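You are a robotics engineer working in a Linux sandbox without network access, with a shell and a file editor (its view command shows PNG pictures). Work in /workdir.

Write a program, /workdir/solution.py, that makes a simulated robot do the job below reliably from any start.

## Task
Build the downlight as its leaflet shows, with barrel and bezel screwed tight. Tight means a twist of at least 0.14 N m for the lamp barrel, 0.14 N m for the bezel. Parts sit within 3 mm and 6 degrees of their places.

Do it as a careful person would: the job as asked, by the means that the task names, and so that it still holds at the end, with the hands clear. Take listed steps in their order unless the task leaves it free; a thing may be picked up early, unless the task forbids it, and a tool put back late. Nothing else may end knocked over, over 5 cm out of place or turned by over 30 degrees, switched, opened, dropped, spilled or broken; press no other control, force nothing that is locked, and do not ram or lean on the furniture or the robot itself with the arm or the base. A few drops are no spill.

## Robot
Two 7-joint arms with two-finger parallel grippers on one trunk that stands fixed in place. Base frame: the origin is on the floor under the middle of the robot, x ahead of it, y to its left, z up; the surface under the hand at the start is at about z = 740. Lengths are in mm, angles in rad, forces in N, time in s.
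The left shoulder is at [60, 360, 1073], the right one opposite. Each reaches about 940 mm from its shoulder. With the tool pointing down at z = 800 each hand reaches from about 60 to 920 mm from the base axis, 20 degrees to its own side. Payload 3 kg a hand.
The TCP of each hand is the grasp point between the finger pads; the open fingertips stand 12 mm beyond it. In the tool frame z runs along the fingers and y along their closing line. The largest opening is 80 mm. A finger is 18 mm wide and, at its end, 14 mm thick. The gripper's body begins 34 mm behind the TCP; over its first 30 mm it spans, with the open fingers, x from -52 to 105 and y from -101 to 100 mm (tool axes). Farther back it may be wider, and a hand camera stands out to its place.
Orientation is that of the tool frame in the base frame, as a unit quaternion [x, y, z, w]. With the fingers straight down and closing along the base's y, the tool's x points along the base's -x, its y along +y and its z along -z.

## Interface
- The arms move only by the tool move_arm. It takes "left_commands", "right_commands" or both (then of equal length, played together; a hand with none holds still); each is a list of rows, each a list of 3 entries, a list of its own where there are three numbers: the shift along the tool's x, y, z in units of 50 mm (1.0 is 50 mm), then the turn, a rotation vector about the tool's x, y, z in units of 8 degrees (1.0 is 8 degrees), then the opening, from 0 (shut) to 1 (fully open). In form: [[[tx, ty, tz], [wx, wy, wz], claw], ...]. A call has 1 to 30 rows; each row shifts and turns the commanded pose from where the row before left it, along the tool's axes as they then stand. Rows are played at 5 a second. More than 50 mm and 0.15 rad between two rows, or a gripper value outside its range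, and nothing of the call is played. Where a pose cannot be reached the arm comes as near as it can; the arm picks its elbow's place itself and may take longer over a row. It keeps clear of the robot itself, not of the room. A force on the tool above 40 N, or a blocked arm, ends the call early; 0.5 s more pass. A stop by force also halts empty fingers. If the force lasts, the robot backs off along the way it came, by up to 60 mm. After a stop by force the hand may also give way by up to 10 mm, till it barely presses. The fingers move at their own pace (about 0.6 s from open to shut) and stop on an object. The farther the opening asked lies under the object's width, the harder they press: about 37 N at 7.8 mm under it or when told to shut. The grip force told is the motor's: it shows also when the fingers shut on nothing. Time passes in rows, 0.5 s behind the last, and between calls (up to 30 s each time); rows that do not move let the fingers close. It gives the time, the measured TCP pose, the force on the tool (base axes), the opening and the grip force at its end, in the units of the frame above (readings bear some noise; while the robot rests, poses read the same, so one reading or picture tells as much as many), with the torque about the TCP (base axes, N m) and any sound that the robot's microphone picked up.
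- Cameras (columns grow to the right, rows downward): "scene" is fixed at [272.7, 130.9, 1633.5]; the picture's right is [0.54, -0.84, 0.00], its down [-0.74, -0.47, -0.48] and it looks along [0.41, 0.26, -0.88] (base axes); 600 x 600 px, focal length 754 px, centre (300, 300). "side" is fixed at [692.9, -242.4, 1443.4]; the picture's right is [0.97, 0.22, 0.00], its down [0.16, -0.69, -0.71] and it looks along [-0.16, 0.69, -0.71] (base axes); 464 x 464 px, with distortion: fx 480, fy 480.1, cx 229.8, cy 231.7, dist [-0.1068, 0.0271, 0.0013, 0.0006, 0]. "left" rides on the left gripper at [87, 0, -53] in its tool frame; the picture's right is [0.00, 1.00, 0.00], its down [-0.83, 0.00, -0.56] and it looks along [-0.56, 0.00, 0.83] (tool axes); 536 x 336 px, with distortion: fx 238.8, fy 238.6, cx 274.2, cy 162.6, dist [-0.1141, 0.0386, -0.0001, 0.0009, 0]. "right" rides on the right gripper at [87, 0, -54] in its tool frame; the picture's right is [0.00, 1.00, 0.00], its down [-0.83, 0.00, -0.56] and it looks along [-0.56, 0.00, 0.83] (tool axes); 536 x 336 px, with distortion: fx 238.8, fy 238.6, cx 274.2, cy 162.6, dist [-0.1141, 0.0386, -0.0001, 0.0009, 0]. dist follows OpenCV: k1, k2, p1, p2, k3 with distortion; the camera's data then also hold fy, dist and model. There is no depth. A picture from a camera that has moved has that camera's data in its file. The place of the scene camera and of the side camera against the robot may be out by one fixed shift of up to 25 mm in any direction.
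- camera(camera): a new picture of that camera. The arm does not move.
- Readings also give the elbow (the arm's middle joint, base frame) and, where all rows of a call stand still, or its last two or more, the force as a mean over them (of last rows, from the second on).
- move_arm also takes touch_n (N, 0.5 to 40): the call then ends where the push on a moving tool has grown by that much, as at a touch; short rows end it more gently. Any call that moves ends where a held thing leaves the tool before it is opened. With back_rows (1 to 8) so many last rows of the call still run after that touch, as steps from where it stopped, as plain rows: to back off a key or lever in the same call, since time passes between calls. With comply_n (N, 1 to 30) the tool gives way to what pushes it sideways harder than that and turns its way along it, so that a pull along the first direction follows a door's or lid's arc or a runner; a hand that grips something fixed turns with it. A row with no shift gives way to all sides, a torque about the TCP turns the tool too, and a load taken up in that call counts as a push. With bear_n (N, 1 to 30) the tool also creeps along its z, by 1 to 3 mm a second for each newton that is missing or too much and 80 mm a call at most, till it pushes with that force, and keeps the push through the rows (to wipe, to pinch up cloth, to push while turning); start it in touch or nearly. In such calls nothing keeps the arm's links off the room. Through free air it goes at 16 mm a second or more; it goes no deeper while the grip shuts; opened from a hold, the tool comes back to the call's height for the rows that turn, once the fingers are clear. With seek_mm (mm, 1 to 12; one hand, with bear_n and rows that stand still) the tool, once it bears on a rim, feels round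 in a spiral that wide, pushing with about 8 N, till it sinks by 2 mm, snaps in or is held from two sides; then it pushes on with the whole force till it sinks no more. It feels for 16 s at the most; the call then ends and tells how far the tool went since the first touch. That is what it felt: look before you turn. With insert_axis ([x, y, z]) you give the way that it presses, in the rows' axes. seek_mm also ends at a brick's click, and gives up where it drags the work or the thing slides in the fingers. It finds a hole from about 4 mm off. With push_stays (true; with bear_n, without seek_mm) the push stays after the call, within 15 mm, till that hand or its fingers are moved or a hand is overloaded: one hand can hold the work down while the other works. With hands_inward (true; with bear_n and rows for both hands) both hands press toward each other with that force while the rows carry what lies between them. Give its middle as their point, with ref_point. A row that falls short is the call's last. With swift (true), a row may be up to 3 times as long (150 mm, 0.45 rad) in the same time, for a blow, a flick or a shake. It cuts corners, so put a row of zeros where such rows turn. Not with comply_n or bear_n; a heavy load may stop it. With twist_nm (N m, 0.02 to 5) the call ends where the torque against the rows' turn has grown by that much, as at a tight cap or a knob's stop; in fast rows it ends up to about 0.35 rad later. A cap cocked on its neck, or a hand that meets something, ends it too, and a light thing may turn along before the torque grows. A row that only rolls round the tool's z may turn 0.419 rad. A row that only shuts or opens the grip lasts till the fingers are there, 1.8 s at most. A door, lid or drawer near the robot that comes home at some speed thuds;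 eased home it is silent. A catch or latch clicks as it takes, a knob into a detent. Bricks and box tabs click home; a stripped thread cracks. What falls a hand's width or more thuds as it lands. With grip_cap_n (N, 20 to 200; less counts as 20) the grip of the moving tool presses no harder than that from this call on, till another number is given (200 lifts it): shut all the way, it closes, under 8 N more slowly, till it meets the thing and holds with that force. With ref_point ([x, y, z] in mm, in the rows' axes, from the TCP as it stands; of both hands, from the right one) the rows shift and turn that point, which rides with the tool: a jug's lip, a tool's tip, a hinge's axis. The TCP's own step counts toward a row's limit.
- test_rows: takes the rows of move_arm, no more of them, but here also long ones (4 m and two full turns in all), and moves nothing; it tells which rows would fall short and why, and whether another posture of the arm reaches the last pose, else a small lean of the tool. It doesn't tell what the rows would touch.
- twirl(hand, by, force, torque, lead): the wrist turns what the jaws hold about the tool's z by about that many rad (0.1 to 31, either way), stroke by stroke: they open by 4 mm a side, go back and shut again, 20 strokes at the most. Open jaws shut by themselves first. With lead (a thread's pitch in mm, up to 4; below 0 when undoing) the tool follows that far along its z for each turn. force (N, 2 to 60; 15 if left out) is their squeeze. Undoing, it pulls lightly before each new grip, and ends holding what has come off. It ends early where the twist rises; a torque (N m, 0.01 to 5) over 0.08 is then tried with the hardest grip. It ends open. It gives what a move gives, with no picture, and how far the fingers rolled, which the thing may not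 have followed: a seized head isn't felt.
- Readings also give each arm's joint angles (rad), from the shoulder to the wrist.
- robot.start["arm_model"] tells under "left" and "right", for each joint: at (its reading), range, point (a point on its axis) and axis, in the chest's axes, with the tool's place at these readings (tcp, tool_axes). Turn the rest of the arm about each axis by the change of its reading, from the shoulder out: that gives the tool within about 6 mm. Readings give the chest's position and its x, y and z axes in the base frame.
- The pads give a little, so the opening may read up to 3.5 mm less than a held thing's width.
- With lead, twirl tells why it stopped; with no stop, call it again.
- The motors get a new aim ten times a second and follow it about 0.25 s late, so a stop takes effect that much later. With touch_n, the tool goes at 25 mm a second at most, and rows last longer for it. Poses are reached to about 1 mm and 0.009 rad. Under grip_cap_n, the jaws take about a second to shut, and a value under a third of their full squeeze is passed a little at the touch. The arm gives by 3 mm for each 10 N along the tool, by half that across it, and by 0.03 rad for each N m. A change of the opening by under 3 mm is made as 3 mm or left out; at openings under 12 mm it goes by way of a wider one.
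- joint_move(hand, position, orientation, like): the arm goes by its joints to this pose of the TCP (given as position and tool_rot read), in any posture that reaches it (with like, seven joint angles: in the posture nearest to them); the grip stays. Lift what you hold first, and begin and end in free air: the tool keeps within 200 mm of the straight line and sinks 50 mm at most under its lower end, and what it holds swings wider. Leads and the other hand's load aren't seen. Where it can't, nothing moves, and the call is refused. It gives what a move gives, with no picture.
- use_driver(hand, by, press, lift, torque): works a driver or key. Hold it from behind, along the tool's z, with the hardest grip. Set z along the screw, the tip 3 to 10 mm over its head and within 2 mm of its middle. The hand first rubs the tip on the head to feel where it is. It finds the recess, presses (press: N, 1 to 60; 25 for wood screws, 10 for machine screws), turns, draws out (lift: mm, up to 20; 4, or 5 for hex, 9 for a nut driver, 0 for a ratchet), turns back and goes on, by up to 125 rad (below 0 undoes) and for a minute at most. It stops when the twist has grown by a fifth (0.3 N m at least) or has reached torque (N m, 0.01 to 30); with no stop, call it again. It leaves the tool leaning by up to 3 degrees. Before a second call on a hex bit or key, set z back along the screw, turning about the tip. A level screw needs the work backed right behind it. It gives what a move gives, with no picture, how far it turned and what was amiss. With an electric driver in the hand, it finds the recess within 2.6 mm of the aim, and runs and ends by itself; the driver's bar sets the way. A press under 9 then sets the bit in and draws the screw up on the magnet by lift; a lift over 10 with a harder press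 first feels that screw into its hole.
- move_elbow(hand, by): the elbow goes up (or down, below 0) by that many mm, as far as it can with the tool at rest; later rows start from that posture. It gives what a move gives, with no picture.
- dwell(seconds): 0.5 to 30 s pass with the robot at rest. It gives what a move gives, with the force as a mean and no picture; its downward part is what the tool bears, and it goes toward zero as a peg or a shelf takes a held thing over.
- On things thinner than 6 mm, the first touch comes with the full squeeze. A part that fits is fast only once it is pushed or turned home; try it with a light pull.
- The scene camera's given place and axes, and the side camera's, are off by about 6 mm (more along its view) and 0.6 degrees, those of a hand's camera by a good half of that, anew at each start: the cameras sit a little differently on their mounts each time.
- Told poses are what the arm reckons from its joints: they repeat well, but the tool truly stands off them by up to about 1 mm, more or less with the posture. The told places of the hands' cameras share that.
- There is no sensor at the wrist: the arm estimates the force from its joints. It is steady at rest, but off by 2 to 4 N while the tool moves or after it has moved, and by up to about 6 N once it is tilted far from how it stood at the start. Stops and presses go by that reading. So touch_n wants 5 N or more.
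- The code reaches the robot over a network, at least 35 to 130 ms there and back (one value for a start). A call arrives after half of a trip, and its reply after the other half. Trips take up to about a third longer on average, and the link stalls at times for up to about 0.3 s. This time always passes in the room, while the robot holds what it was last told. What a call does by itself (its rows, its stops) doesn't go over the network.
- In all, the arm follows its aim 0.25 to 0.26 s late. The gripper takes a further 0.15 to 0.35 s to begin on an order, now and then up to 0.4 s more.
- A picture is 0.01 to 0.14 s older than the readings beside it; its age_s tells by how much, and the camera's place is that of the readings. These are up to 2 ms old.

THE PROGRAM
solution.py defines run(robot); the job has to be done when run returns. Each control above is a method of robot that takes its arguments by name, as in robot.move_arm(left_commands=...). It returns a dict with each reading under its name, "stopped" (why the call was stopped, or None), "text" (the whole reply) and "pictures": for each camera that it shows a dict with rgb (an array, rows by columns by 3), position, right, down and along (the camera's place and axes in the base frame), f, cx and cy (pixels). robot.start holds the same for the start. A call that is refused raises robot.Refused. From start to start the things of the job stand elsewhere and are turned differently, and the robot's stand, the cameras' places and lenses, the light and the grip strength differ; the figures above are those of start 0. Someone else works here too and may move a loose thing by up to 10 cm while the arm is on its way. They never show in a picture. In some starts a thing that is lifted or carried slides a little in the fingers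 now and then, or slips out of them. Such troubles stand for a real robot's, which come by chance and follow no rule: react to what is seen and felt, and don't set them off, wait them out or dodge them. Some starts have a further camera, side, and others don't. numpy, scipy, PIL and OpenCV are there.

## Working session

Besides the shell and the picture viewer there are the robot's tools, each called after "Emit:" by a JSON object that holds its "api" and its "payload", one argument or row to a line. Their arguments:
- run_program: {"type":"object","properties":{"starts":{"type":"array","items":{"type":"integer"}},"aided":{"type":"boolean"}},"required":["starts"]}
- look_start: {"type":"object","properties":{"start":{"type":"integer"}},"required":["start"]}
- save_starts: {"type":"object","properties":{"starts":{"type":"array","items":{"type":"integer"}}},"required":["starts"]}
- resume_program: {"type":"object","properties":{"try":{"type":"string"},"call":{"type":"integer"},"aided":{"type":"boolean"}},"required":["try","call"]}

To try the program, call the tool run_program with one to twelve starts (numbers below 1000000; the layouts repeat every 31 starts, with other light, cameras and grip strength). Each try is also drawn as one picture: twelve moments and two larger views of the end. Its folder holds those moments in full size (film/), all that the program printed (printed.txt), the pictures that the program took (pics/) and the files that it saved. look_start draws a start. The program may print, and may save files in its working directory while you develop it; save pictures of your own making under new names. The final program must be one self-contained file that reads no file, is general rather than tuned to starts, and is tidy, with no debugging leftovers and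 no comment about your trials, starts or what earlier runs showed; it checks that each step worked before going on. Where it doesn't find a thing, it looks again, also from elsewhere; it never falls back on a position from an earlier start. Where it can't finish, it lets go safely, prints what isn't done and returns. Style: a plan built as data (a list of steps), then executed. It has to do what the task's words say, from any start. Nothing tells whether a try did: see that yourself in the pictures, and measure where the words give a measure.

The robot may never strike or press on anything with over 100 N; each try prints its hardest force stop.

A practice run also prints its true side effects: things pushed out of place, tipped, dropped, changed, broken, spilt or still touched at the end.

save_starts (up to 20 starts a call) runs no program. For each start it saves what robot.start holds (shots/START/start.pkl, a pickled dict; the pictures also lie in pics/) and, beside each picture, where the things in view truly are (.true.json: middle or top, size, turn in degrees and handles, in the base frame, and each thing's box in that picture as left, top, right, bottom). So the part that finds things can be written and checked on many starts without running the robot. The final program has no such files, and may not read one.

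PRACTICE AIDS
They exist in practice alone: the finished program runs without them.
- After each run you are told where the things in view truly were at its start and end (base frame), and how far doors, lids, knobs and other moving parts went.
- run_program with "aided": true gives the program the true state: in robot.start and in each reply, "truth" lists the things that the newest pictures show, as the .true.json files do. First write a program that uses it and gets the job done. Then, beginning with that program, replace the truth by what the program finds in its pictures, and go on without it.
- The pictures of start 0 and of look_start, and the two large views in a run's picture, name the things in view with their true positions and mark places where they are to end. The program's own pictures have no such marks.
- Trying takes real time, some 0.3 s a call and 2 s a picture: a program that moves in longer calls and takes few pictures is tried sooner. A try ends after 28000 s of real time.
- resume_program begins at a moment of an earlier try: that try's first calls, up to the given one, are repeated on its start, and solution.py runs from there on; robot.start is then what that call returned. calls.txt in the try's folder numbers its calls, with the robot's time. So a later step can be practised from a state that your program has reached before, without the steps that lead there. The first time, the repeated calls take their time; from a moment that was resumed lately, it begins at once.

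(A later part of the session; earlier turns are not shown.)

```bash
cd /workdir && ls && cat build.sh && for f in src/*.py; do echo "#### $f"; cat $f; done
```

```text
__pycache__
build.sh
cal.pkl
cal2.npy
data.py
dbg_collect.py
lg.sh
lib0.py
mont.py
pics
runs
shots
solution.py
src
start0
t1.py
t10.py
t11.py
t12.py
t13.py
t14.py
t15.py
t2.py
t3.py
t4.py
t5.py
t6.py
t7.py
t8.py
t9.py
vis0.py
vlib.py
#!/bin/bash
cd /workdir; cat src/[a-z]_*.py "$@" > solution.py; python3 -m py_compile solution.py; wc -l solution.py
#### src/a_head.py
"""Builds the downlight with the left arm, guided by the camera on its hand."""
from dataclasses import dataclass

import cv2
import numpy as np
from scipy import ndimage
from scipy.optimize import least_squares
from scipy.spatial.transform import Rotation

TABLE = 740.0
UP = np.array([0.0, 0.0, 1.0])
CAMERA = np.array([87.0, 0.0, -53.0])
CAMERA_AXES = np.array([[0.0, -0.83, -0.56], [1.0, 0.0, 0.0], [0.0, -0.56, 0.83]])
TIP = 13.0
# A finger's outline with a margin: z in the tool frame, inner and outer y from its pad.
FINGER_OUTLINE = np.array([(17, -3, 18), (-8, -3, 22), (-25, -3, 34), (-45, -12, 40)])


class Failed(Exception):
    """A step that cannot be finished."""


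def heading(yaw):
    """The level unit vector that points to yaw (degrees)."""
    return np.array([np.cos(np.radians(yaw)), np.sin(np.radians(yaw)), 0.0])


def attitude(yaw, pitch=0.0):
    """Tool axes for fingers down and the camera facing yaw; pitch swings the fingers that way."""
    return Rotation.from_euler("ZY", [yaw, -pitch], degrees=True).as_matrix() @ np.diag([-1.0, 1.0, -1.0])


SPOKES = np.array([heading(angle) for angle in range(0, 360, 6)])


def wrap(angle, period=360.0):
    return (angle + period / 2) % period - period / 2


def turned(points, yaw):
    cos, sin, _ = heading(yaw)
    return points @ np.array([[cos, sin, 0], [-sin, cos, 0], [0, 0, 1]])


def drum(radius, *heights):
    return np.concatenate([radius * SPOKES + height * UP for height in heights])


def block(xs, ys, zs):
    return np.array([(x, y, z) for x in xs for y in ys for z in zs], float)


# ---------------------------------------------------------------- the parts

# How red, green and blue change outward across an edge.
CONTRASTS = {"lighter": (1 / 3, 1 / 3, 1 / 3), "darker": (-1 / 3, -1 / 3, -1 / 3), "orange": (-1, 1, 0)}


@dataclass(frozen=True, eq=False)
class Edge:
    """The outline of convex solids, given from the centre of a part's top."""
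    solids: tuple
    contrast: str = ""
    cover: np.ndarray = None      # a solid that hides some of it
    slack: tuple = (9, 9, 9, 4)   # how freely a fit may shift it (mm), turn it (degrees) and widen it (pixels)


@dataclass(frozen=True, eq=False)
class Part:
    """A part as it stands on the table. Heights count from its foot."""
    name: str
    radius: float
    top: float
    edge: Edge
    rims: tuple = ()    # radii of the edges on its top
    rings: tuple = ()   # bands of its top: radii, and the ranges of lightness and of warmth against the table


ANY = (-9, 9)
SINK = Part("heat sink", 33, 40, Edge((drum(20, 0, -7.5),), "darker"), (20,),
            (((0, 16), (0.05, 0.9), (-0.32, -0.08)), ((22, 26), (-9, -0.33), ANY)))
LED = Part("LED module", 17, 7.5, Edge((drum(17, 0),)), (17, 6.5),
           (((0, 4), ANY, (0.25, 9)), ((10, 15), (0, 0.6), (-0.25, 0))))
BARREL = Part("barrel", 24, 34, Edge((drum(20.2, 0),), "lighter"), (20.5, 22.5),
              (((0, 16), (-9, -0.55), ANY), ((21, 23), (-0.2, 0.3), (-0.2, -0.07)), ((25, 28), (-0.5, 0), (-0.08, 0.3))))
REFLECTOR = Part("reflector", 20, 20, Edge((drum(20, 0, -20),), "lighter"), (20,),
                 (((4, 14), (-0.65, -0.1), (-0.25, 0.3)), ((18, 22), (-0.9, -0.38), ANY)))
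LENS = Part("lens", 20, 12, Edge((drum(19.7, 0),)), (20,),
            (((0, 16), (0.05, 0.5), (-0.4, -0.26)), ((22, 26), (-0.35, 0.1), (-0.1, 0.3))))
BEZEL = Part("bezel", 30, 21, Edge((drum(17, -1.7),), "lighter"), (17, 30),
             (((0, 13), (-9, -0.5), ANY), ((20, 27), (0, 0.8), (-0.3, -0.1))))
CLIP = Part("clip", 14, 23, Edge((block((-10.7, 10.7), (-7.5, 7.5), (0, -6.5)),), "orange"))
ROUND = (SINK, LED, BARREL, REFLECTOR, LENS, BEZEL)
POCKETS = Edge(tuple(block((20 * side, 32 * side), (-9, 9), (-16, -40)) for side in (-1, 1)), "lighter",
               np.r_[drum(25, -8, -40), drum(20, 0)], (0.03, 0.03, 30, 1))


#### src/b_arm.py
# ---------------------------------------------------------------- the arm's shape and reach

# Spheres round the links of the upright left arm: joint, x, y, z from the shoulder, radius.
LINKS = np.array([
    (1, 0, -70, 0, 65), (1, 0, 0, 130, 62), (2, 0, 0, 200, 58), (2, 40, -30, 280, 62), (2, 82, -58, 316, 64),
    (3, 82, 58, 316, 64), (3, 40, 30, 360, 62), (3, 0, 0, 410, 58), (4, 0, 0, 470, 58), (4, 0, -30, 520, 52),
    (4, 0, -70, 580, 35), (4, 0, -80, 640, 40), (4, 0, -72, 700, 62), (4, 0, -20, 700, 55), (5, 0, 12, 700, 54),
    (5, -88, 0, 700, 52), (5, -88, 0, 655, 50), (6, -88, 0, 770, 46)], float)
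# Spheres round the gripper's body and camera: x, y, z in the tool frame, radius.
BODY = np.array(
    [(x, y, -43, 9) for x in (-12, 12) for y in np.linspace(-93, 93, 9)]
    + [(x, y, -100, 10) for x in (-20, 20) for y in (-92, 92)]
    + [(-42, y, z, 10) for y in (-8, 8) for z in (-53, -72)]
    + [(x, y, z, 8) for x in (85, 105) for y in (-8, 8) for z in (-54, -76)] + [(55, 0, -66, 18)], float)
# Spheres round one finger, with y counted from its pad.
FINGER = np.array([(x, y, z, 4) for x in (-5, 5) for y, z in ((4, 9), (10, 9), (12, -2), (18, -14), (23, -26))], float)


class Kinematics:
    """The left arm's model. Its methods take many postures at once."""

    def __init__(self, start):
        model = start["arm_model"]["left"]
        chest, axes = np.array(start["chest position"]), np.array(start["chest axes"])
        self.at, self.range = np.array(model["at"]), np.array(model["range"])
        self.point = chest + np.array(model["point"]) @ axes
        self.axis = np.array(model["axis"]) @ axes
        self.axis /= np.linalg.norm(self.axis, axis=1, keepdims=True)
        self.tcp, self.tool = chest + np.array(model["tcp"]) @ axes, (np.array(model["tool_axes"]) @ axes).T
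        self.shoulder = self.point[0]
        self.link = LINKS[:, 0].astype(int)
        turn, shift = self.frames(np.zeros((1, 7)))
        self.centres = np.einsum("kji,kj->ki", turn[0, self.link], self.shoulder + LINKS[:, 1:4] - shift[0, self.link])

    def frames(self, q):
        turn, shift = np.tile(np.eye(3), (len(q), 1, 1)), np.zeros((len(q), 3))
        turns, shifts = [], []
        for i in range(7):
            step = Rotation.from_rotvec(np.outer(q[:, i] - self.at[i], self.axis[i])).as_matrix()
            shift = shift + np.einsum("nij,nj->ni", turn, self.point[i] - step @ self.point[i])
            turn = turn @ step
            turns.append(turn)
            shifts.append(shift)
        return np.stack(turns, 1), np.stack(shifts, 1)

    def solve(self, position, yaw, pitch, swivel):
        """Joint angles for these poses with the third joint at swivel, and which of them are reached.

        Yaws a full turn apart count as different postures of the wrist."""
        position = np.atleast_2d(position)
        yaw, pitch, swivel, _ = np.broadcast_arrays(yaw, pitch, swivel, position[:, 0])
        want = Rotation.from_euler("ZY", np.c_[yaw, -pitch], degrees=True).as_matrix() @ attitude(0)
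        away = position - self.shoulder
        bearing = np.arctan2(away[:, 1], away[:, 0])
        q = np.tile([0.0, 0.5, 0.0, 2.0, 0.0, 0.7, 0.0], (len(yaw), 1))
        q[:, 0], q[:, 2], q[:, 4] = -bearing - 0.9 * swivel, swivel, -0.6 * swivel
        q[:, 6] = np.radians(yaw) - bearing + 0.6 * swivel
        free = [0, 1, 3, 4, 5, 6]
        for _ in range(25):
            turn, shift = self.frames(q)
            tcp = turn[:, 6] @ self.tcp + shift[:, 6]
            twist = Rotation.from_matrix(want @ (turn[:, 6] @ self.tool).transpose(0, 2, 1)).as_rotvec()
            error = np.c_[(position - tcp) / 300, twist]
            if np.abs(error).max() < 1e-4:
                break
            axis = np.einsum("nkij,kj->nki", turn, self.axis)
            lever = tcp[:, None] - np.einsum("nkij,kj->nki", turn, self.point) - shift
            rate = np.concatenate([np.cross(axis, lever) / 300, axis], 2)[:, free]
            step = np.linalg.solve(rate @ rate.transpose(0, 2, 1) + 1e-4 * np.eye(6), rate @ error[..., None])[..., 0]
            q[:, free] += step * np.minimum(1, 0.4 / np.abs(step).max(1, keepdims=True).clip(1e-9))
            q = np.clip(q, self.range[:, 0] + 0.08, self.range[:, 1] - 0.08)
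        return q, np.abs(error).max(1) < 1e-3

    def spheres(self, q, opening):
        """Centres and radii of the spheres round the links, the gripper's body and the fingers."""
        turn, shift = self.frames(q)
        links = np.einsum("nkij,kj->nki", turn[:, self.link], self.centres) + shift[:, self.link]
        finger = FINGER + [0, opening / 2, 0, 0]
        hand = np.r_[BODY, finger, finger * [1, -1, 1, 1]]
        placed = np.einsum("nij,kj->nki", turn[:, 6], self.tcp + hand[:, :3] @ self.tool.T) + shift[:, 6, None]
        return np.concatenate([links, placed], 1), np.r_[LINKS[:, 4], hand[:, 3]]


#### src/c_hand.py
class Hand:
    """The left hand. Rows are relative, so it keeps track of the pose that it was last told."""

    def __init__(self, robot):
        self.robot = robot
        self.opening, self.yaw = 80.0, 0.0
        self.read(robot.start)
        self.resync()

    def read(self, reply):
        self.position = np.array(reply["left_position"], float)
        self.tool = Rotation.from_quat(reply["left_tool_rot"]).as_matrix()
        self.joints = np.array(reply["left_joint angles"], float)
        self.force = np.array(reply["left_contact_force"], float)
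        self.torque = reply["left_ft_torque"][2]
        self.width = reply["left_gripper_width"]

    def resync(self):
        self.aim, self.axes = self.position.copy(), self.tool.copy()
        self.yaw += wrap(np.degrees(np.arctan2(-self.tool[0, 1], self.tool[1, 1])) - self.yaw)
        self.pitch = np.degrees(np.arctan2(self.tool[:, 2] @ heading(self.yaw), -self.tool[2, 2]))

    def rows(self, position, yaw, step):
        turn = Rotation.from_matrix(self.axes.T @ attitude(yaw, self.pitch)).as_rotvec()
        count = int(max(np.linalg.norm(position - self.aim) / step, np.linalg.norm(turn) / 0.145)) + 1
        rows = []
        for left in range(count, 0, -1):
            shift = np.round(self.axes.T @ (position - self.aim) / left, 1)
            self.aim = self.aim + self.axes @ shift
            self.axes = self.axes @ Rotation.from_rotvec(turn / count).as_matrix()
            rows.append([(shift / 50).tolist(), (np.degrees(turn) / count / 8).tolist(), self.opening / 80])
        self.yaw = yaw
        return rows

    def glide(self, *positions, yaw=None, step=25.0, **options):
        """Goes in straight lines through the positions. Returns False if it was stopped."""
        rows = [row for position in positions for row in self.rows(position, self.yaw if yaw is None else yaw, step)]
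        for first in range(0, len(rows), 30):
            reply = self.robot.move_arm(left_commands=rows[first:first + 30], **options)
            self.read(reply)
            if reply["stopped"]:
                self.resync()
                return False
        return True

    def jaws(self, opening):
        self.opening = float(np.clip(opening, 0, 80))
        reply = self.robot.move_arm(left_commands=[[[0, 0, 0], [0, 0, 0], self.opening / 80]])
        self.read(reply)
        if reply["stopped"]:
            self.resync()

    def hop(self, pose, joints):
        """Goes by the joints to a pose: x, y, z, yaw, pitch."""
        reply = self.robot.joint_move(hand="left", position=pose[:3].tolist(), like=joints.tolist(),
                                      orientation=Rotation.from_matrix(attitude(*pose[3:5])).as_quat().tolist())
        self.read(reply)
        self.yaw = pose[3]
        self.resync()
        if reply["stopped"]:
            raise Failed(f"the arm was stopped on its way ({reply['stopped']})")
        self.yaw, self.pitch = pose[3:5]

    def park_other(self):
        """Takes the right hand out of the way."""
        start = self.robot.start
        way = np.array([450.0, -330.0, 1100.0]) - start["right_position"]
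        shift = Rotation.from_quat(start["right_tool_rot"]).inv().apply(way) / 12 / 50
        self.robot.move_arm(right_commands=[[shift.tolist(), [0, 0, 0], 1.0]] * 12)


#### src/d_room.py
class Room:
    """What the arm must keep clear of."""

    def __init__(self):
        self.planes = np.zeros((0, 4))
        self.posts = np.zeros((0, 4))

    def clearance(self, centres, radii, posts):
        gap = (centres @ self.planes[:, :3].T + self.planes[:, 3]).min(-1, initial=500)
        if len(posts):
            side = np.linalg.norm(centres[..., None, :2] - posts[:, :2], axis=-1) - posts[:, 2]
            above = centres[..., None, 2] - TABLE - posts[:, 3]
            gap = np.minimum(gap, (np.hypot(side.clip(0), above.clip(0)) + np.maximum(side, above).clip(None, 0)).min(-1))
        return (gap - radii).min(-1)


#### src/e_view.py
class View:
    """A picture of the hand's camera. mount holds that camera's shift (mm) and turn (0.01 rad) off its told place."""

    def __init__(self, picture, opening, mount):
        self.mount = mount
        self.place = np.array(picture["position"], float)
        self.axes = Rotation.from_matrix(np.array([picture[key] for key in ("right", "down", "along")]).T).as_matrix()
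        self.focal = np.array([picture["f"], picture.get("fy", picture["f"])])
        self.centre = np.array([picture["cx"], picture["cy"]])
        self.distortion = picture.get("dist", np.zeros(5))
        self.rgb = picture["rgb"].astype(np.float32)
        red, green, blue = np.log(cv2.GaussianBlur(self.rgb, (0, 0), 0.6) + 6).transpose(2, 0, 1)
        self.tones = np.dstack([(red + green + blue) / 3, red - blue, green - (red + blue) / 2])
        self.clear = np.ones(red.shape, np.float32)
        self.clear[[0, -1]] = self.clear[:, [0, -1]] = 0
        for side in (-1, 1):
            for low, high in ((0, 1), (1, 2), (2, 3)):
                self.hide([(x, side * (opening / 2 + y), z) for z, *ys in FINGER_OUTLINE[[low, high]] for y in ys
                           for x in (-12, 12)])

    def hide(self, corners):
        """Marks what a solid with these corners in the tool frame covers."""
        pixels = self.pixels((np.array(corners, float) - CAMERA) @ CAMERA_AXES)
        cv2.fillConvexPoly(self.clear, cv2.convexHull(pixels.round().astype(np.int32)), 0)

    def pixels(self, seen):
        depth = np.maximum(seen[..., 2], 0.55 * np.hypot(seen[..., 0], seen[..., 1]) + 1e-6)
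        x, y = seen[..., 0] / depth, seen[..., 1] / depth
        k1, k2, p1, p2, k3 = self.distortion
        r = x * x + y * y
        gain = 1 + r * (k1 + r * (k2 + r * k3))
        bent = [x * gain + 2 * p1 * x * y + p2 * (r + 2 * x * x), y * gain + p1 * (r + 2 * y * y) + 2 * p2 * x * y]
        return np.stack(bent, -1) * self.focal + self.centre

    def project(self, points):
        seen = (points - self.place) @ self.axes - self.mount[:3]
        return self.pixels(seen @ cv2.Rodrigues(self.mount[3:] / 100)[0])

    def sample(self, image, pixels, smooth=cv2.INTER_LINEAR):
        return cv2.remap(image, pixels.astype(np.float32), None, smooth)

    def at(self, points):
        """Lightness, warmth and greenness at a grid of points, and where they can be seen."""
        pixels = self.project(points)
        return self.sample(self.tones, pixels), self.sample(self.clear, pixels) > 0.99


#### src/f_find.py
def grid(centre, span, pitch, height):
    steps = np.arange(-span, span + pitch / 2, pitch)
    x, y = np.meshgrid(centre[0] + steps, centre[1] + steps, indexing="ij")
    return np.dstack([x, y, np.full_like(x, TABLE + height)])


def likeness(view, part, points, table, by_colour=True):
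    """How well the part's top fits round each point of a level grid: near 1 where it stands, NaN where unseen."""
    pitch = points[1, 0, 0] - points[0, 0, 0]
    tones, seen = view.at(points)
    steps = np.arange(-int(34 / pitch), int(34 / pitch) + 1) * pitch
    x, y = np.meshgrid(steps, steps, indexing="ij")
    radius, angle = np.hypot(x, y), np.arctan2(y, x)

    def mean(image, weight, sign=1.0):
        return cv2.filter2D(image, -1, (sign * weight / weight.sum()).astype(np.float32))

    down, across = (cv2.Sobel(tones, -1, *way) / (8 * pitch) for way in ((0, 1), (1, 0)))
    energy = (down ** 2 + across ** 2).sum(-1) + 0.02 ** 2
    rims = sum(np.exp(-(radius - rim) ** 2 / 2) for rim in part.rims)
    score = (mean(seen * (down ** 2 - across ** 2).sum(-1) / energy, rims, np.cos(2 * angle))
             + mean(seen * 2 * (down * across).sum(-1) / energy, rims, np.sin(2 * angle)))
    if by_colour and seen.any():
        light = np.where(seen, tones[..., 0], np.median(tones[seen, 0]))
        light -= cv2.medianBlur((light * 45).astype(np.uint8), int(50 / pitch) * 2 + 1) / np.float32(45)
        for (inner, outer), *limits in part.rings:
            ring = (radius >= inner) & (radius <= outer)
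            for image, (low, high), weight in zip((light, tones[..., 1] - table[1]), limits, (2, 5)):
                value = mean(image, ring)
                score -= weight * np.abs(value - value.clip(low, high))
    slope = np.linalg.norm(points[..., :2] - view.place[:2], axis=-1) / (view.place[2] - points[..., 2])
    return np.where((mean(seen.astype(np.float32), rims) > 0.9) & (slope < 1.2), score, np.nan)


def silhouette(view, corners):
    """Points along the outline of a convex solid, and which way is outward there in the picture."""
    pixels = view.project(corners)
    first = cv2.convexHull(pixels.astype(np.float32), returnPoints=False)[:, 0]
    second = np.roll(first, -1)
    side = pixels[second] - pixels[first]
    length = np.linalg.norm(side, axis=1)
    along = np.arange(0.5, length.sum(), 1.5)
    k = np.searchsorted(length.cumsum(), along)
    back = (length.cumsum()[k] - along) / length[k]
    points = corners[second[k]] + back[:, None] * (corners[first[k]] - corners[second[k]])
    return points, side[k, ::-1] * [1, -1] / length[k, None]


def steepest(view, edge, pixels, outward, reach):
    """Where the picture changes most across an outline, and how much (0 where no edge is seen)."""
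    steps = np.arange(-reach - 0.5, reach + 0.6, 0.25)
    line = pixels[:, None] + steps[:, None] * outward[:, None]
    colour = view.sample(view.rgb, line, cv2.INTER_CUBIC)
    if edge.contrast == "orange":
        colour = 100 * np.log(colour.clip(0) + 6)
    change = 4 * ndimage.gaussian_filter1d(colour, 2, axis=1, order=1)[:, 2:-2]
    rise = change @ CONTRASTS[edge.contrast] if edge.contrast else np.sqrt((change ** 2).mean(-1))
    peak = rise.argmax(1).clip(1, rise.shape[1] - 2)
    before, best, after = (rise[np.arange(len(peak)), peak + k] for k in (-1, 0, 1))
    offset = steps[peak + 2] + (0.125 * (before - after) / np.minimum(before - 2 * best + after, -1e-6)).clip(-1, 1)
    good = (best > 2.5) & (best >= np.maximum(before, after)) & (view.sample(view.clear, line).min(1) > 0.99)
    return pixels + offset[:, None] * outward, best * good


def sight(view, edge, top, yaw=0.0):
    """Fits an outline from this first guess. Returns its top's centre, its yaw and the share of it that fits."""
    for reach in (3.0, 2.0, 1.5):
        points, outward = map(np.concatenate, zip(*(silhouette(view, top + turned(solid, yaw)) for solid in edge.solids)))
        if edge.cover is not None:
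            hull = cv2.convexHull(view.project(top + edge.cover).astype(np.float32))
            bare = [cv2.pointPolygonTest(hull, pixel, True) < -1 for pixel in view.project(points).tolist()]
            points, outward = points[bare], outward[bare]
        if len(points) < 12:
            return top, yaw, 0.0
        found, strength = steepest(view, edge, view.project(points), outward, reach)
        weight = np.sqrt(strength.clip(0, 15) / 15)

        def misses(change):
            moved = view.project(top + np.r_[change[:2], 0] + turned(points - top, change[2]))
            return np.r_[(((moved - found) * outward).sum(1) + change[3]) * weight, change / edge.slack]

        fit = least_squares(misses, np.zeros(4), loss="cauchy", f_scale=0.25)
        top, yaw = top + np.r_[fit.x[:2], 0], yaw + fit.x[2]
    return top, yaw, np.mean((strength > 0) & (np.abs(fit.fun[:-4]) < 0.5))


def adjust(groups, mount=None):
    """Places things from where they were sighted, and the camera on its mount too if that is given.

    A group is a thing's expected top and its sightings, each a view and a pixel."""
    tops = np.array([top for top, _ in groups])

    def misses(values):
        shifts, prior = values[:tops.size].reshape(-1, 3), []
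        if mount is not None:
            mount[:] = values[tops.size:]
            prior = mount / [15, 15, 15, 2, 2, 2]
        seen = [view.project(top) - pixel for top, (_, sightings) in zip(tops + shifts, groups)
                for view, pixel in sightings]
        return np.r_[np.ravel(seen), 0.25 * shifts[:, 2], prior]

    first = np.r_[np.zeros(tops.size), [] if mount is None else mount]
    fit = least_squares(misses, first, loss="soft_l1", f_scale=0.4)
    misses(fit.x)
    return tops + fit.x[:tops.size].reshape(-1, 3)
```

```bash
cd /workdir && for f in dbg_collect.py data.py vlib.py t12.py t13.py mont.py; do echo "#### $f"; cat $f; done
```

```text
#### dbg_collect.py
import pickle, time
_f=open("out.txt","w")
import builtins
def print(*a): builtins.print(*a,file=_f,flush=True)
NAMES={'heat sink':(33,46,40,20),'led module':(17,8,7.5,13.5),'spring clip':(14,23,23,24),'reflector':(20,20,20,26),'frosted lens':(20,12,12,16),'lamp barrel':(24,34,34,24),'bezel':(30,21,21,23)}
def run(robot):
    hand=Hand(robot); kin=Kinematics(robot.start); room=Room(); log=[]; T={}
    hand.park_other()
    def snap(label):
        r=robot.camera(camera='left'); p=dict(r['pictures']['left']); p['rgb']=cv2.imencode('.png',p['rgb'])[1]
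        log.append(dict(label=label,pic=p,truth=r['truth'],pos=hand.position,tool=hand.tool,q=hand.joints,opening=hand.width))
        for t in r['truth']: T[(t['name'],tuple(t['centre']))]=t
        return r
    def posts(skip=None):
        out=[(*t['centre'][:2],*NAMES[t['name']][:2]) for t in T.values() if t['name'] in NAMES and (skip is None or t['centre']!=skip['centre'])]
        return np.array(out).reshape(-1,4)
    def check(path,opening,skip=None):
        q,ok=kin.solve(path[:,:3],path[:,3],path[:,4],path[:,5])
        return q,np.where(ok,room.clearance(*kin.spheres(q,opening),posts(skip)),-100)
    def travel(goal):
        now=np.r_[hand.position,hand.yaw,hand.pitch,hand.joints[2]]; goal=np.array(goal,float)
        best=None
        for via in [[]]+[[np.r_[home,now[3],0,sw],np.r_[home,goal[3],0,sw]] for sw in(-.5,0,.4,-.9)]:
            pts=[now]+via+[goal]; path=[]
            for a,b in zip(pts,pts[1:]):
                n=int((np.abs(b-a)/[150,150,150,60,30,.6]).max())+1
                path+=list(np.linspace(a,b,3*n+1)[1:])
            path=np.array(path); q,gap=check(path,hand.opening)
            if best is None or gap.min()>best[0]: best=(gap.min(),path,q,gap)
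            if gap.min()>15: break
        if best[0]<15: print('travel',np.round(goal,1),'gap',round(best[0],1),len(best[1])//3)
        if best[0]<2: print('NOWAY',best[3].round()); return False
        for p,q in zip(best[1][2::3],best[2][2::3]):
            t=time.time(); hand.hop(p,q)
            if np.abs(hand.joints-q).max()>.1: print('   hop',np.round(hand.position-p[:3],1),np.round(hand.joints-q,2),round(time.time()-t,1))
        return True
    def plan(points,yaws,pitches,opening,skip):
        c=np.array([(y,p,s) for y in yaws for p in pitches for s in(-1.3,-.9,-.5,-.1,.3)],float)
        gap=np.full(len(c),25.)
        for f in points:
            P=np.array([f(*x[:2]) for x in c]); gap=np.minimum(gap,check(np.c_[P,c],opening,skip)[1])
        score=gap-np.abs(c[:,1])*.4-np.abs(c[:,2]+.5)*4-np.abs(c[:,0]-pref)*.02
        i=score.argmax(); return c[i],gap[i]
    home=np.array([560,300,1047.]); np.set_printoptions(suppress=True,precision=2,linewidth=200)
    c,r=kin.spheres(hand.joints[None],80); room.planes=np.array([[0,-1,0,max(530,(c[0,:,1]+r).max()+5)]])
    import glob,json
    for i in range(31):
        s=pickle.load(open(f'/workdir/shots/{i}/start.pkl','rb'))
        if np.abs(np.r_[s['left_position'],s['right_position']]-np.r_[robot.start['left_position'],robot.start['right_position']]).max()<2: lay=i
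    plug=[t for f in glob.glob(f'/workdir/shots/{lay}/pics/*.true.json') for t in json.load(open(f))['things'] if 'plug' in t['name']][0]
    travel([602,300,1047,0,-34,-.5]); r=snap('s0')
    off=plug['centre'][1]+22; wall=550+off; front=0
    leaf=[t for t in T.values() if 'leaflet' in t['name']]
    if not leaf:
        travel([700,300,1047,0,-10,-.5]); snap('sx'); leaf=[t for t in T.values() if 'leaflet' in t['name']]
    leaf=leaf[0]; n=heading(leaf['yaw']+90); e=np.array(leaf['centre'])-96*n; e[2]=740
    N=-n*np.cos(np.radians(36))+UP*np.sin(np.radians(36))
    room.planes=np.array([[0,-1,0,wall],[*N,-N@e]]); print('wall',wall,'edge',e,'front',front)
    home=np.array([e[0]-200,wall-260,950.])
    try:
        for k,(x,y) in enumerate([(e[0]-130,wall-150),(e[0]-130,wall-420),(e[0]-330,wall-420),(e[0]-330,wall-150)]):
            pref=0
            c,g=plan([lambda yaw,p:np.array([x,y,1040])-attitude(yaw,p)@CAMERA],[0],[-34,-25,-15,-5],80,None)
            c=None
            for p in(-30,-20,-10,0):
                c,g=plan([lambda yaw,p:np.array([x,y,1040])-attitude(yaw,p)@CAMERA],[0],[p],80,None)
                if g>10: break
            if g>10 and travel([*(np.array([x,y,1040])-attitude(*c[:2])@CAMERA),*c]): snap('s%d'%(k+1))
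        things=[t for t in T.values() if t['name'] in NAMES]
        for t in things:
            r_,top,zt,zg=NAMES[t['name']]; c0=np.r_[t['centre'][:2],740]
            if t['name']=='spring clip': c0=c0+8.5*heading(t['yaw']); yaws=[t['yaw']+k*180 for k in(-1,0,1)]
            else: yaws=range(-165,171,15)
            op=min(80,2*r_+14); pref=0
            pts=[lambda y,p:c0+UP*zg,lambda y,p:c0+UP*(zt+45),lambda y,p:c0+UP*(zt+105)]
            c,g=plan(pts,yaws,[0,-10,10,-20,20,-30,30],op,t); print(t['name'],t['centre'],'plan',c,'gap',round(g,1))
            if g<0: continue
            hand.jaws(op)
            if not travel([*pts[2](*c[:2]),*c]): continue
            snap(t['name']+' hi'); hand.glide(pts[1](*c[:2])); snap(t['name']+' lo'); hand.glide(c0+UP*(zt+105))
            if t['name']=='heat sink':
                for k,pref in enumerate((c[0]-100,c[0]+100)):
                    pts=[lambda y,p:c0+UP*(zt+130)-attitude(y,p)@CAMERA-30*heading(y)]
                    c2,g=plan(pts,[y for y in range(-170,171,10) if abs(y-pref)<45],[-20],op,t)
                    if g>5 and travel([*pts[0](*c2[:2]),*c2]): snap('heat sink c%d'%k)
    except (Failed,robot.Refused) as ex: print('FAILED',ex)
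    pickle.dump(dict(log=log,planes=room.planes,front=front,edge=e),open('log.pkl','wb'))
#### data.py
import pickle,glob,cv2,numpy as np
def load(k):
    f=sorted(glob.glob(f'/workdir/runs/02[1-3]_start{k}/log.pkl'))[-1]; L=pickle.load(open(f,'rb'))
    for e in L['log']: e['pic']['rgb']=cv2.imdecode(e['pic']['rgb'],1)
    return L
def bgr(e): return e['pic']['rgb'][:,:,::-1].copy()
#### vlib.py
import glob as _g
for _f in sorted(_g.glob('/workdir/src/[a-z]_*.py')): exec(compile(open(_f).read(),_f,'exec'))
from data import *; from mont import mont
import time,sys
np.set_printoptions(precision=2,suppress=True,linewidth=200)
def views(L,mount,pred=lambda l:True): return [View(e['pic'],e['opening'],mount) for e in L['log'] if pred(e['label'])]
def survey(l): return l[0]=='s' and len(l)==2
def truths(L):
    T={}
    for e in L['log']:
        if survey(e['label']):
            for t in e['truth']: T[(t['name'],tuple(t['centre']))]=t
    return list(T.values())
TN={SINK:'heat sink',LED:'led module',BARREL:'lamp barrel',REFLECTOR:'reflector',LENS:'frosted lens',BEZEL:'bezel'}
def tabof(V):
    t,ok=V[0].at(grid((580,320),100,4,0)); return np.median(t[ok],0)
def tpos(T,p): return np.r_[[t for t in T if t['name']==TN[p]][0]['centre'][:2],740+p.top]
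def peak(v,p,c,tab,span=12,colour=True):
    G=grid(c,span+52,1.5,c[2]-740);s=likeness(v,p,G,tab,colour);s[np.linalg.norm(G-c,axis=-1)>span]=np.nan
    if np.isnan(s).all(): return None,0
    i=np.unravel_index(np.nanargmax(s),s.shape);return G[i],s[i]
#### t12.py
exec(open('vlib.py').read())
import warnings; warnings.simplefilter('ignore')
for k in range(16):
    L=load(k);V=views(L,np.zeros(6),survey);T=truths(L);tab=tabof(V);out=[];t0=time.time()
    e=L['edge'];wall=L['planes'][0][3]
    for p in ROUND:
        G=grid((e[0]-220,wall-280),330,1.5,p.top)
        S=np.array([likeness(v,p,G,tab) for v in V])
        D=np.array([np.where(np.isnan(s),np.nan,ndimage.maximum_filter(np.nan_to_num(s,nan=-9),9)) for s in S])
        M=np.nansum(D,0)/(np.isfinite(D).sum(0)+.3)
        M[(G[...,1]>wall-15)|((G*[1,1,0]+[0,0,740])@L['planes'][1][:3]+L['planes'][1][3]<10)]=-9
        d=np.linalg.norm(G-tpos(T,p),axis=-1)
        i=np.unravel_index(np.where(d>20,M,-9).argmax(),M.shape)
        near=min(T,key=lambda t:np.linalg.norm(G[i][:2]-t['centre'][:2]));nd=np.linalg.norm(G[i][:2]-near['centre'][:2])
        out.append('%s %.2f/%.2f %-4s'%(p.name[:4],M[d<12].max(),M[i],near['name'].split()[-1][:4] if nd<20 else '%d,%d'%(G[i][0]-e[0],G[i][1]-wall) if M[i]>.45 else '-'))
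    print('%2d'%k,' | '.join(out),round(time.time()-t0,1))
#### t13.py
exec(open('vlib.py').read())
import os
def sg(v,p,g):
    t,_,sh=sight(v,p.edge,g); return v.project(t),sh
stats={p:[] for p in ROUND};cal={}
for k in range(16):
    L=load(k);mount=np.zeros(6);V=views(L,mount,survey);T=truths(L);tab=tabof(V);groups=[]
    for p in ROUND:
        c=tpos(T,p);S=[]
        for v in V:
            g,s=peak(v,p,c,tab,15)
            if s>.5:
                px,share=sg(v,p,g)
                if share>.4: S.append((v,px))
        groups.append((c,S))
    tops=adjust(groups,mount);m1=mount.copy()
    res=np.array([v.project(t)-px for t,(_,S) in zip(tops,groups) for v,px in S])
    err=tops-[g[0] for g in groups]
    S=[];c=tops[0]
    for v in views(L,mount,lambda l:l.startswith('heat')):
        g,s=peak(v,SINK,c,tab);px,share=sg(v,SINK,g);S.append((v,px))
    groups[0]=(c,groups[0][1]+S*3)
    tops=adjust(groups,mount);r2=np.array([v.project(tops[0])-px for v,px in S]);cal[k]=mount.copy()
    if 0: print('%2d'%k,m1,len(res),'rms %.2f'%res.std(),'err %.1f'%np.abs(err).max(),'|',mount,len(S),'%.2f'%np.abs(r2).max(),tops[0]-tpos(T,SINK))
    ty=[t for t in T if t['name']=='heat sink'][0]['yaw'];o=[]
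    for v,px in S:
        c=adjust([(tops[0],[(v,px)])])[0]
        _,y,sh=sight(v,POCKETS,c,ty+3);o+=[y-ty,sh]
    print(k,'yaw',np.array(o[::2]),np.array(o[1::2]))
    for p,t in zip(ROUND,tops):
        W=views(L,mount,lambda l:l in(TN[p]+' hi',TN[p]+' lo'));o=[]
        for v in W:
            g,s=peak(v,p,t,tab)
            if s<.3: continue
            px,share=sg(v,p,g)
            if px is None: continue
            q=adjust([(t*[1,1,0]+[0,0,740+p.top],[(v,px)])])[0];d=(t-v.place)*[1,1,0];d/=np.linalg.norm(d)
            o.append([s,share,(q-t)@d,(q-t)@np.cross(UP,d)])
        if len(o)==2: stats[p].append(np.ravel(o))
pickle.dump(cal,open('cal.pkl','wb'))
for p,a in stats.items():
    a=np.array(a);print(p.name,len(a),'min',a.min(0),'\n   mean',a.mean(0),'sd',a.std(0),'hi-lo',(a[:,2:4]-a[:,6:8]).mean(0),(a[:,2:4]-a[:,6:8]).std(0))
#### mont.py
import sys,cv2,numpy as np
def mont(files,cols,out,scale=1,labels=None):
    ims=[cv2.imread(f) if isinstance(f,str) else f for f in files]
    ims=[i if i is not None else np.zeros((10,10,3),np.uint8) for i in ims]
    if scale!=1: ims=[cv2.resize(i,None,fx=scale,fy=scale,interpolation=cv2.INTER_CUBIC if scale>1 else cv2.INTER_AREA) for i in ims]
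    h=max(i.shape[0] for i in ims);w=max(i.shape[1] for i in ims)
    rows=(len(ims)+cols-1)//cols
    M=np.zeros((rows*h,cols*w,3),np.uint8)
    for k,i in enumerate(ims):
        y,x=k//cols*h,k%cols*w
        M[y:y+i.shape[0],x:x+i.shape[1]]=i
        if labels: cv2.putText(M,str(labels[k]),(x+3,y+14),0,0.5,(0,255,255),1)
    cv2.imwrite(out,M)
import pickle
def P(f):
    r=pickle.load(open(f,'rb')); return list(r['pictures'].values())[0]
def B(f): return P(f)['rgb'][:,:,::-1].copy()
```

```bash
cd /workdir && ls runs | tail -50 && ls runs/022_start4 runs/022_start4/pics | head -50 && cat t14.py t15.py && cat lg.sh && ls shots/0 shots/0/pics && cat shots/0/pics/000_scene.true.json | head -c 3000
```

```text
003_start2
004_start2
005_start1
006_start2
007_start2
008_start2
009_start2
010_start2
011_start2
012_start2
013_start2
014_start2
015_start2
016_start2
017_start2
018_start2
019_start0
019_start8
020_start0
020_start8
021_start0
021_start1
021_start2
021_start3
022_start10
022_start11
022_start12
022_start13
022_start14
022_start15
022_start4
022_start5
022_start6
022_start7
022_start8
022_start9
runs/022_start4:
calls.txt
film
film.png
log.pkl
out.txt
pics
printed.txt
solution.py

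runs/022_start4/pics:
000_left.json
000_left.png
000_right.json
000_right.png
000_scene.json
000_scene.png
000_side.json
000_side.png
005_left.json
005_left.png
008_left.json
008_left.png
011_left.json
011_left.png
015_left.json
015_left.png
019_left.json
019_left.png
025_left.json
025_left.png
027_left.json
027_left.png
032_left.json
032_left.png
036_left.json
036_left.png
042_left.json
042_left.png
045_left.json
045_left.png
053_left.json
053_left.png
055_left.json
055_left.png
064_left.json
064_left.png
066_left.json
066_left.png
072_left.json
exec(open('vlib.py').read())
ims=[]
def crop(pic,c,n=130):
    v=View(pic,0,np.zeros(6));uv=v.project(c)
    im=cv2.resize(cv2.getRectSubPix(pic['rgb'][...,::-1].copy(),(n,n),tuple(uv)),(390,390),interpolation=cv2.INTER_CUBIC)
    return (255*(im/255.)**.8).astype(np.uint8)
for k in (9,1):
  L=load(k)
  for e in L['log']:
    if e['label'].startswith('bezel'): ims.append(crop(e['pic'],tpos(truths(L),BEZEL)-UP*5))
for n in 'a r3 r4 l3 l4 z1 z2 z3'.split():
    r=pickle.load(open(f'runs/015_start2/{n}.pkl','rb'));c=[t for t in r['truth'] if t['name']=='heat sink']
    ims.append(crop(r['pictures']['left'],np.r_[c[0]['centre'][:2] if c else (656,271),800],170))
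mont(ims,4,'pics/a.png')
exec(open('vlib.py').read())
from dataclasses import replace
D=[]
for k in range(16):
    L=load(k);mount=np.zeros(6);V=views(L,mount,survey);T=truths(L);tab=tabof(V)
    D.append({p:[(v,peak(v,p,tpos(T,p),tab,15)) for v in views(L,mount,lambda l:l.startswith(TN[p]))] for p in ROUND})
def test(p,rims):
    q=replace(p,rims=rims);out=[]
    for d in D:
        for v,(g,s) in d[p]:
            if s>.5:
                px,share=sight(v,q,g)
                if px is not None: out.append([share,np.median(np.abs(DBG[0])),DBG[1]])
    a=np.array(out);print(p.name,rims,len(a),'share %.2f min %.2f res %.3f r %.2f sd %.2f'%(a[:,0].mean(),a[:,0].min(),*a.mean(0)[1:],a[:,2].std()))
for w in(6,7,8,9): test(SINK,((20,-1,w),))
for w in(0,.5,1.5,7): test(LED,((17,-1,w),))
for w in(0,.5,1.5): test(LENS,((20,-1,w),))
for w in(0,10,15,20): test(REFLECTOR,((20,1,w),))
for w in(0,): test(REFLECTOR,((19,-1,w),))
for w in(0,-1.5,-3,-4.5): test(BEZEL,((17,1,w),))
for w in(0,1,2,3): test(BEZEL,((30,-1,w),))
for w in(0,-.5,-1): test(BARREL,((20.5,1,w),))
for w in(0,1,3,6): test(BARREL,((22.5,-1,w),))
grep -v '^left_\|^right_\|^chest\|^IK\|TEXT stopped\|leaflet\|plug' $1/printed.txt | sed -E "s/\{'hand.*'like.*\} t/ t/; s/pics \[\] //; s/real [0-9.]+//; s/, \[[^]]*\], \[[^]]*\]\]$//" | cut -c1-${2:-200}
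shots/0:
pics
start.pkl

shots/0/pics:
000_left.json
000_left.png
000_left.true.json
000_right.json
000_right.png
000_right.true.json
000_scene.json
000_scene.png
000_scene.true.json
000_side.json
000_side.png
000_side.true.json
{"time_s": 0.0, "things": [{"name": "heat sink", "centre": [665.0, 472.0, 763.0], "size": [64.0, 50.0, 46.0], "yaw": 162.0, "tilt": 0, "foot_top_z": [740.0, 786.0], "box": [223, 257, 269, 302]}, {"name": "led module", "centre": [472.0, 288.0, 744.0], "size": [34.0, 34.0, 8.0], "yaw": 71.0, "tilt": 0, "foot_top_z": [740.0, 748.0], "box": [268, 458, 297, 488]}, {"name": "spring clip", "centre": [653.0, 325.0, 754.0], "size": [39.0, 15.0, 18.0], "yaw": -87.0, "tilt": 0, "foot_top_z": [745.0, 763.0], "box": [320, 327, 351, 349]}, {"name": "spring clip", "centre": [649.0, 401.0, 754.0], "size": [39.0, 15.0, 18.0], "yaw": 93.0, "tilt": 0, "foot_top_z": [745.0, 763.0], "box": [269, 300, 300, 325]}, {"name": "reflector", "centre": [666.0, 232.0, 750.0], "size": [40.0, 40.0, 20.0], "yaw": 140.0, "tilt": 0, "foot_top_z": [740.0, 760.0], "box": [388, 350, 421, 385]}, {"name": "frosted lens", "centre": [566.0, 97.0, 746.0], "size": [40.0, 40.0, 12.0], "yaw": -16.0, "tilt": 0, "foot_top_z": [740.0, 752.0], "box": [447, 475, 482, 510]}, {"name": "lamp barrel", "centre": [508.0, 489.0, 757.0], "size": [48.0, 48.0, 34.0], "yaw": 157.0, "tilt": 0, "foot_top_z": [740.0, 774.0], "box": [144, 342, 186, 386]}, {"name": "bezel", "centre": [575.0, 291.0, 750.0], "size": [60.0, 60.0, 21.0], "yaw": 90.0, "tilt": 0, "foot_top_z": [740.0, 761.0], "box": [302, 376, 351, 424]}, {"name": "yellow plug", "centre": [544.0, -22.0, 746.0], "size": [13.0, 13.0, 50.0], "yaw": 90.0, "tilt": 90, "foot_top_z": [740.0, 753.0], "box": [531, 552, 571, 580]}, {"name": "green plug", "centre":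 [492.0, -22.0, 746.0], "size": [13.0, 13.0, 50.0], "yaw": 90.0, "tilt": 90, "foot_top_z": [740.0, 753.0], "box": [511, 594, 532, 600]}, {"name": "red plug", "centre": [440.0, -22.0, 746.0], "size": [13.0, 13.0, 50.0], "yaw": 90.0, "tilt": 90, "foot_top_z": [740.0, 753.0]}, {"name": "blue plug", "centre": [388.0, -22.0, 746.0], "size": [13.0, 13.0, 50.0], "yaw": 90.0, "tilt": 90, "foot_top_z": [740.0, 753.0]}]}
```

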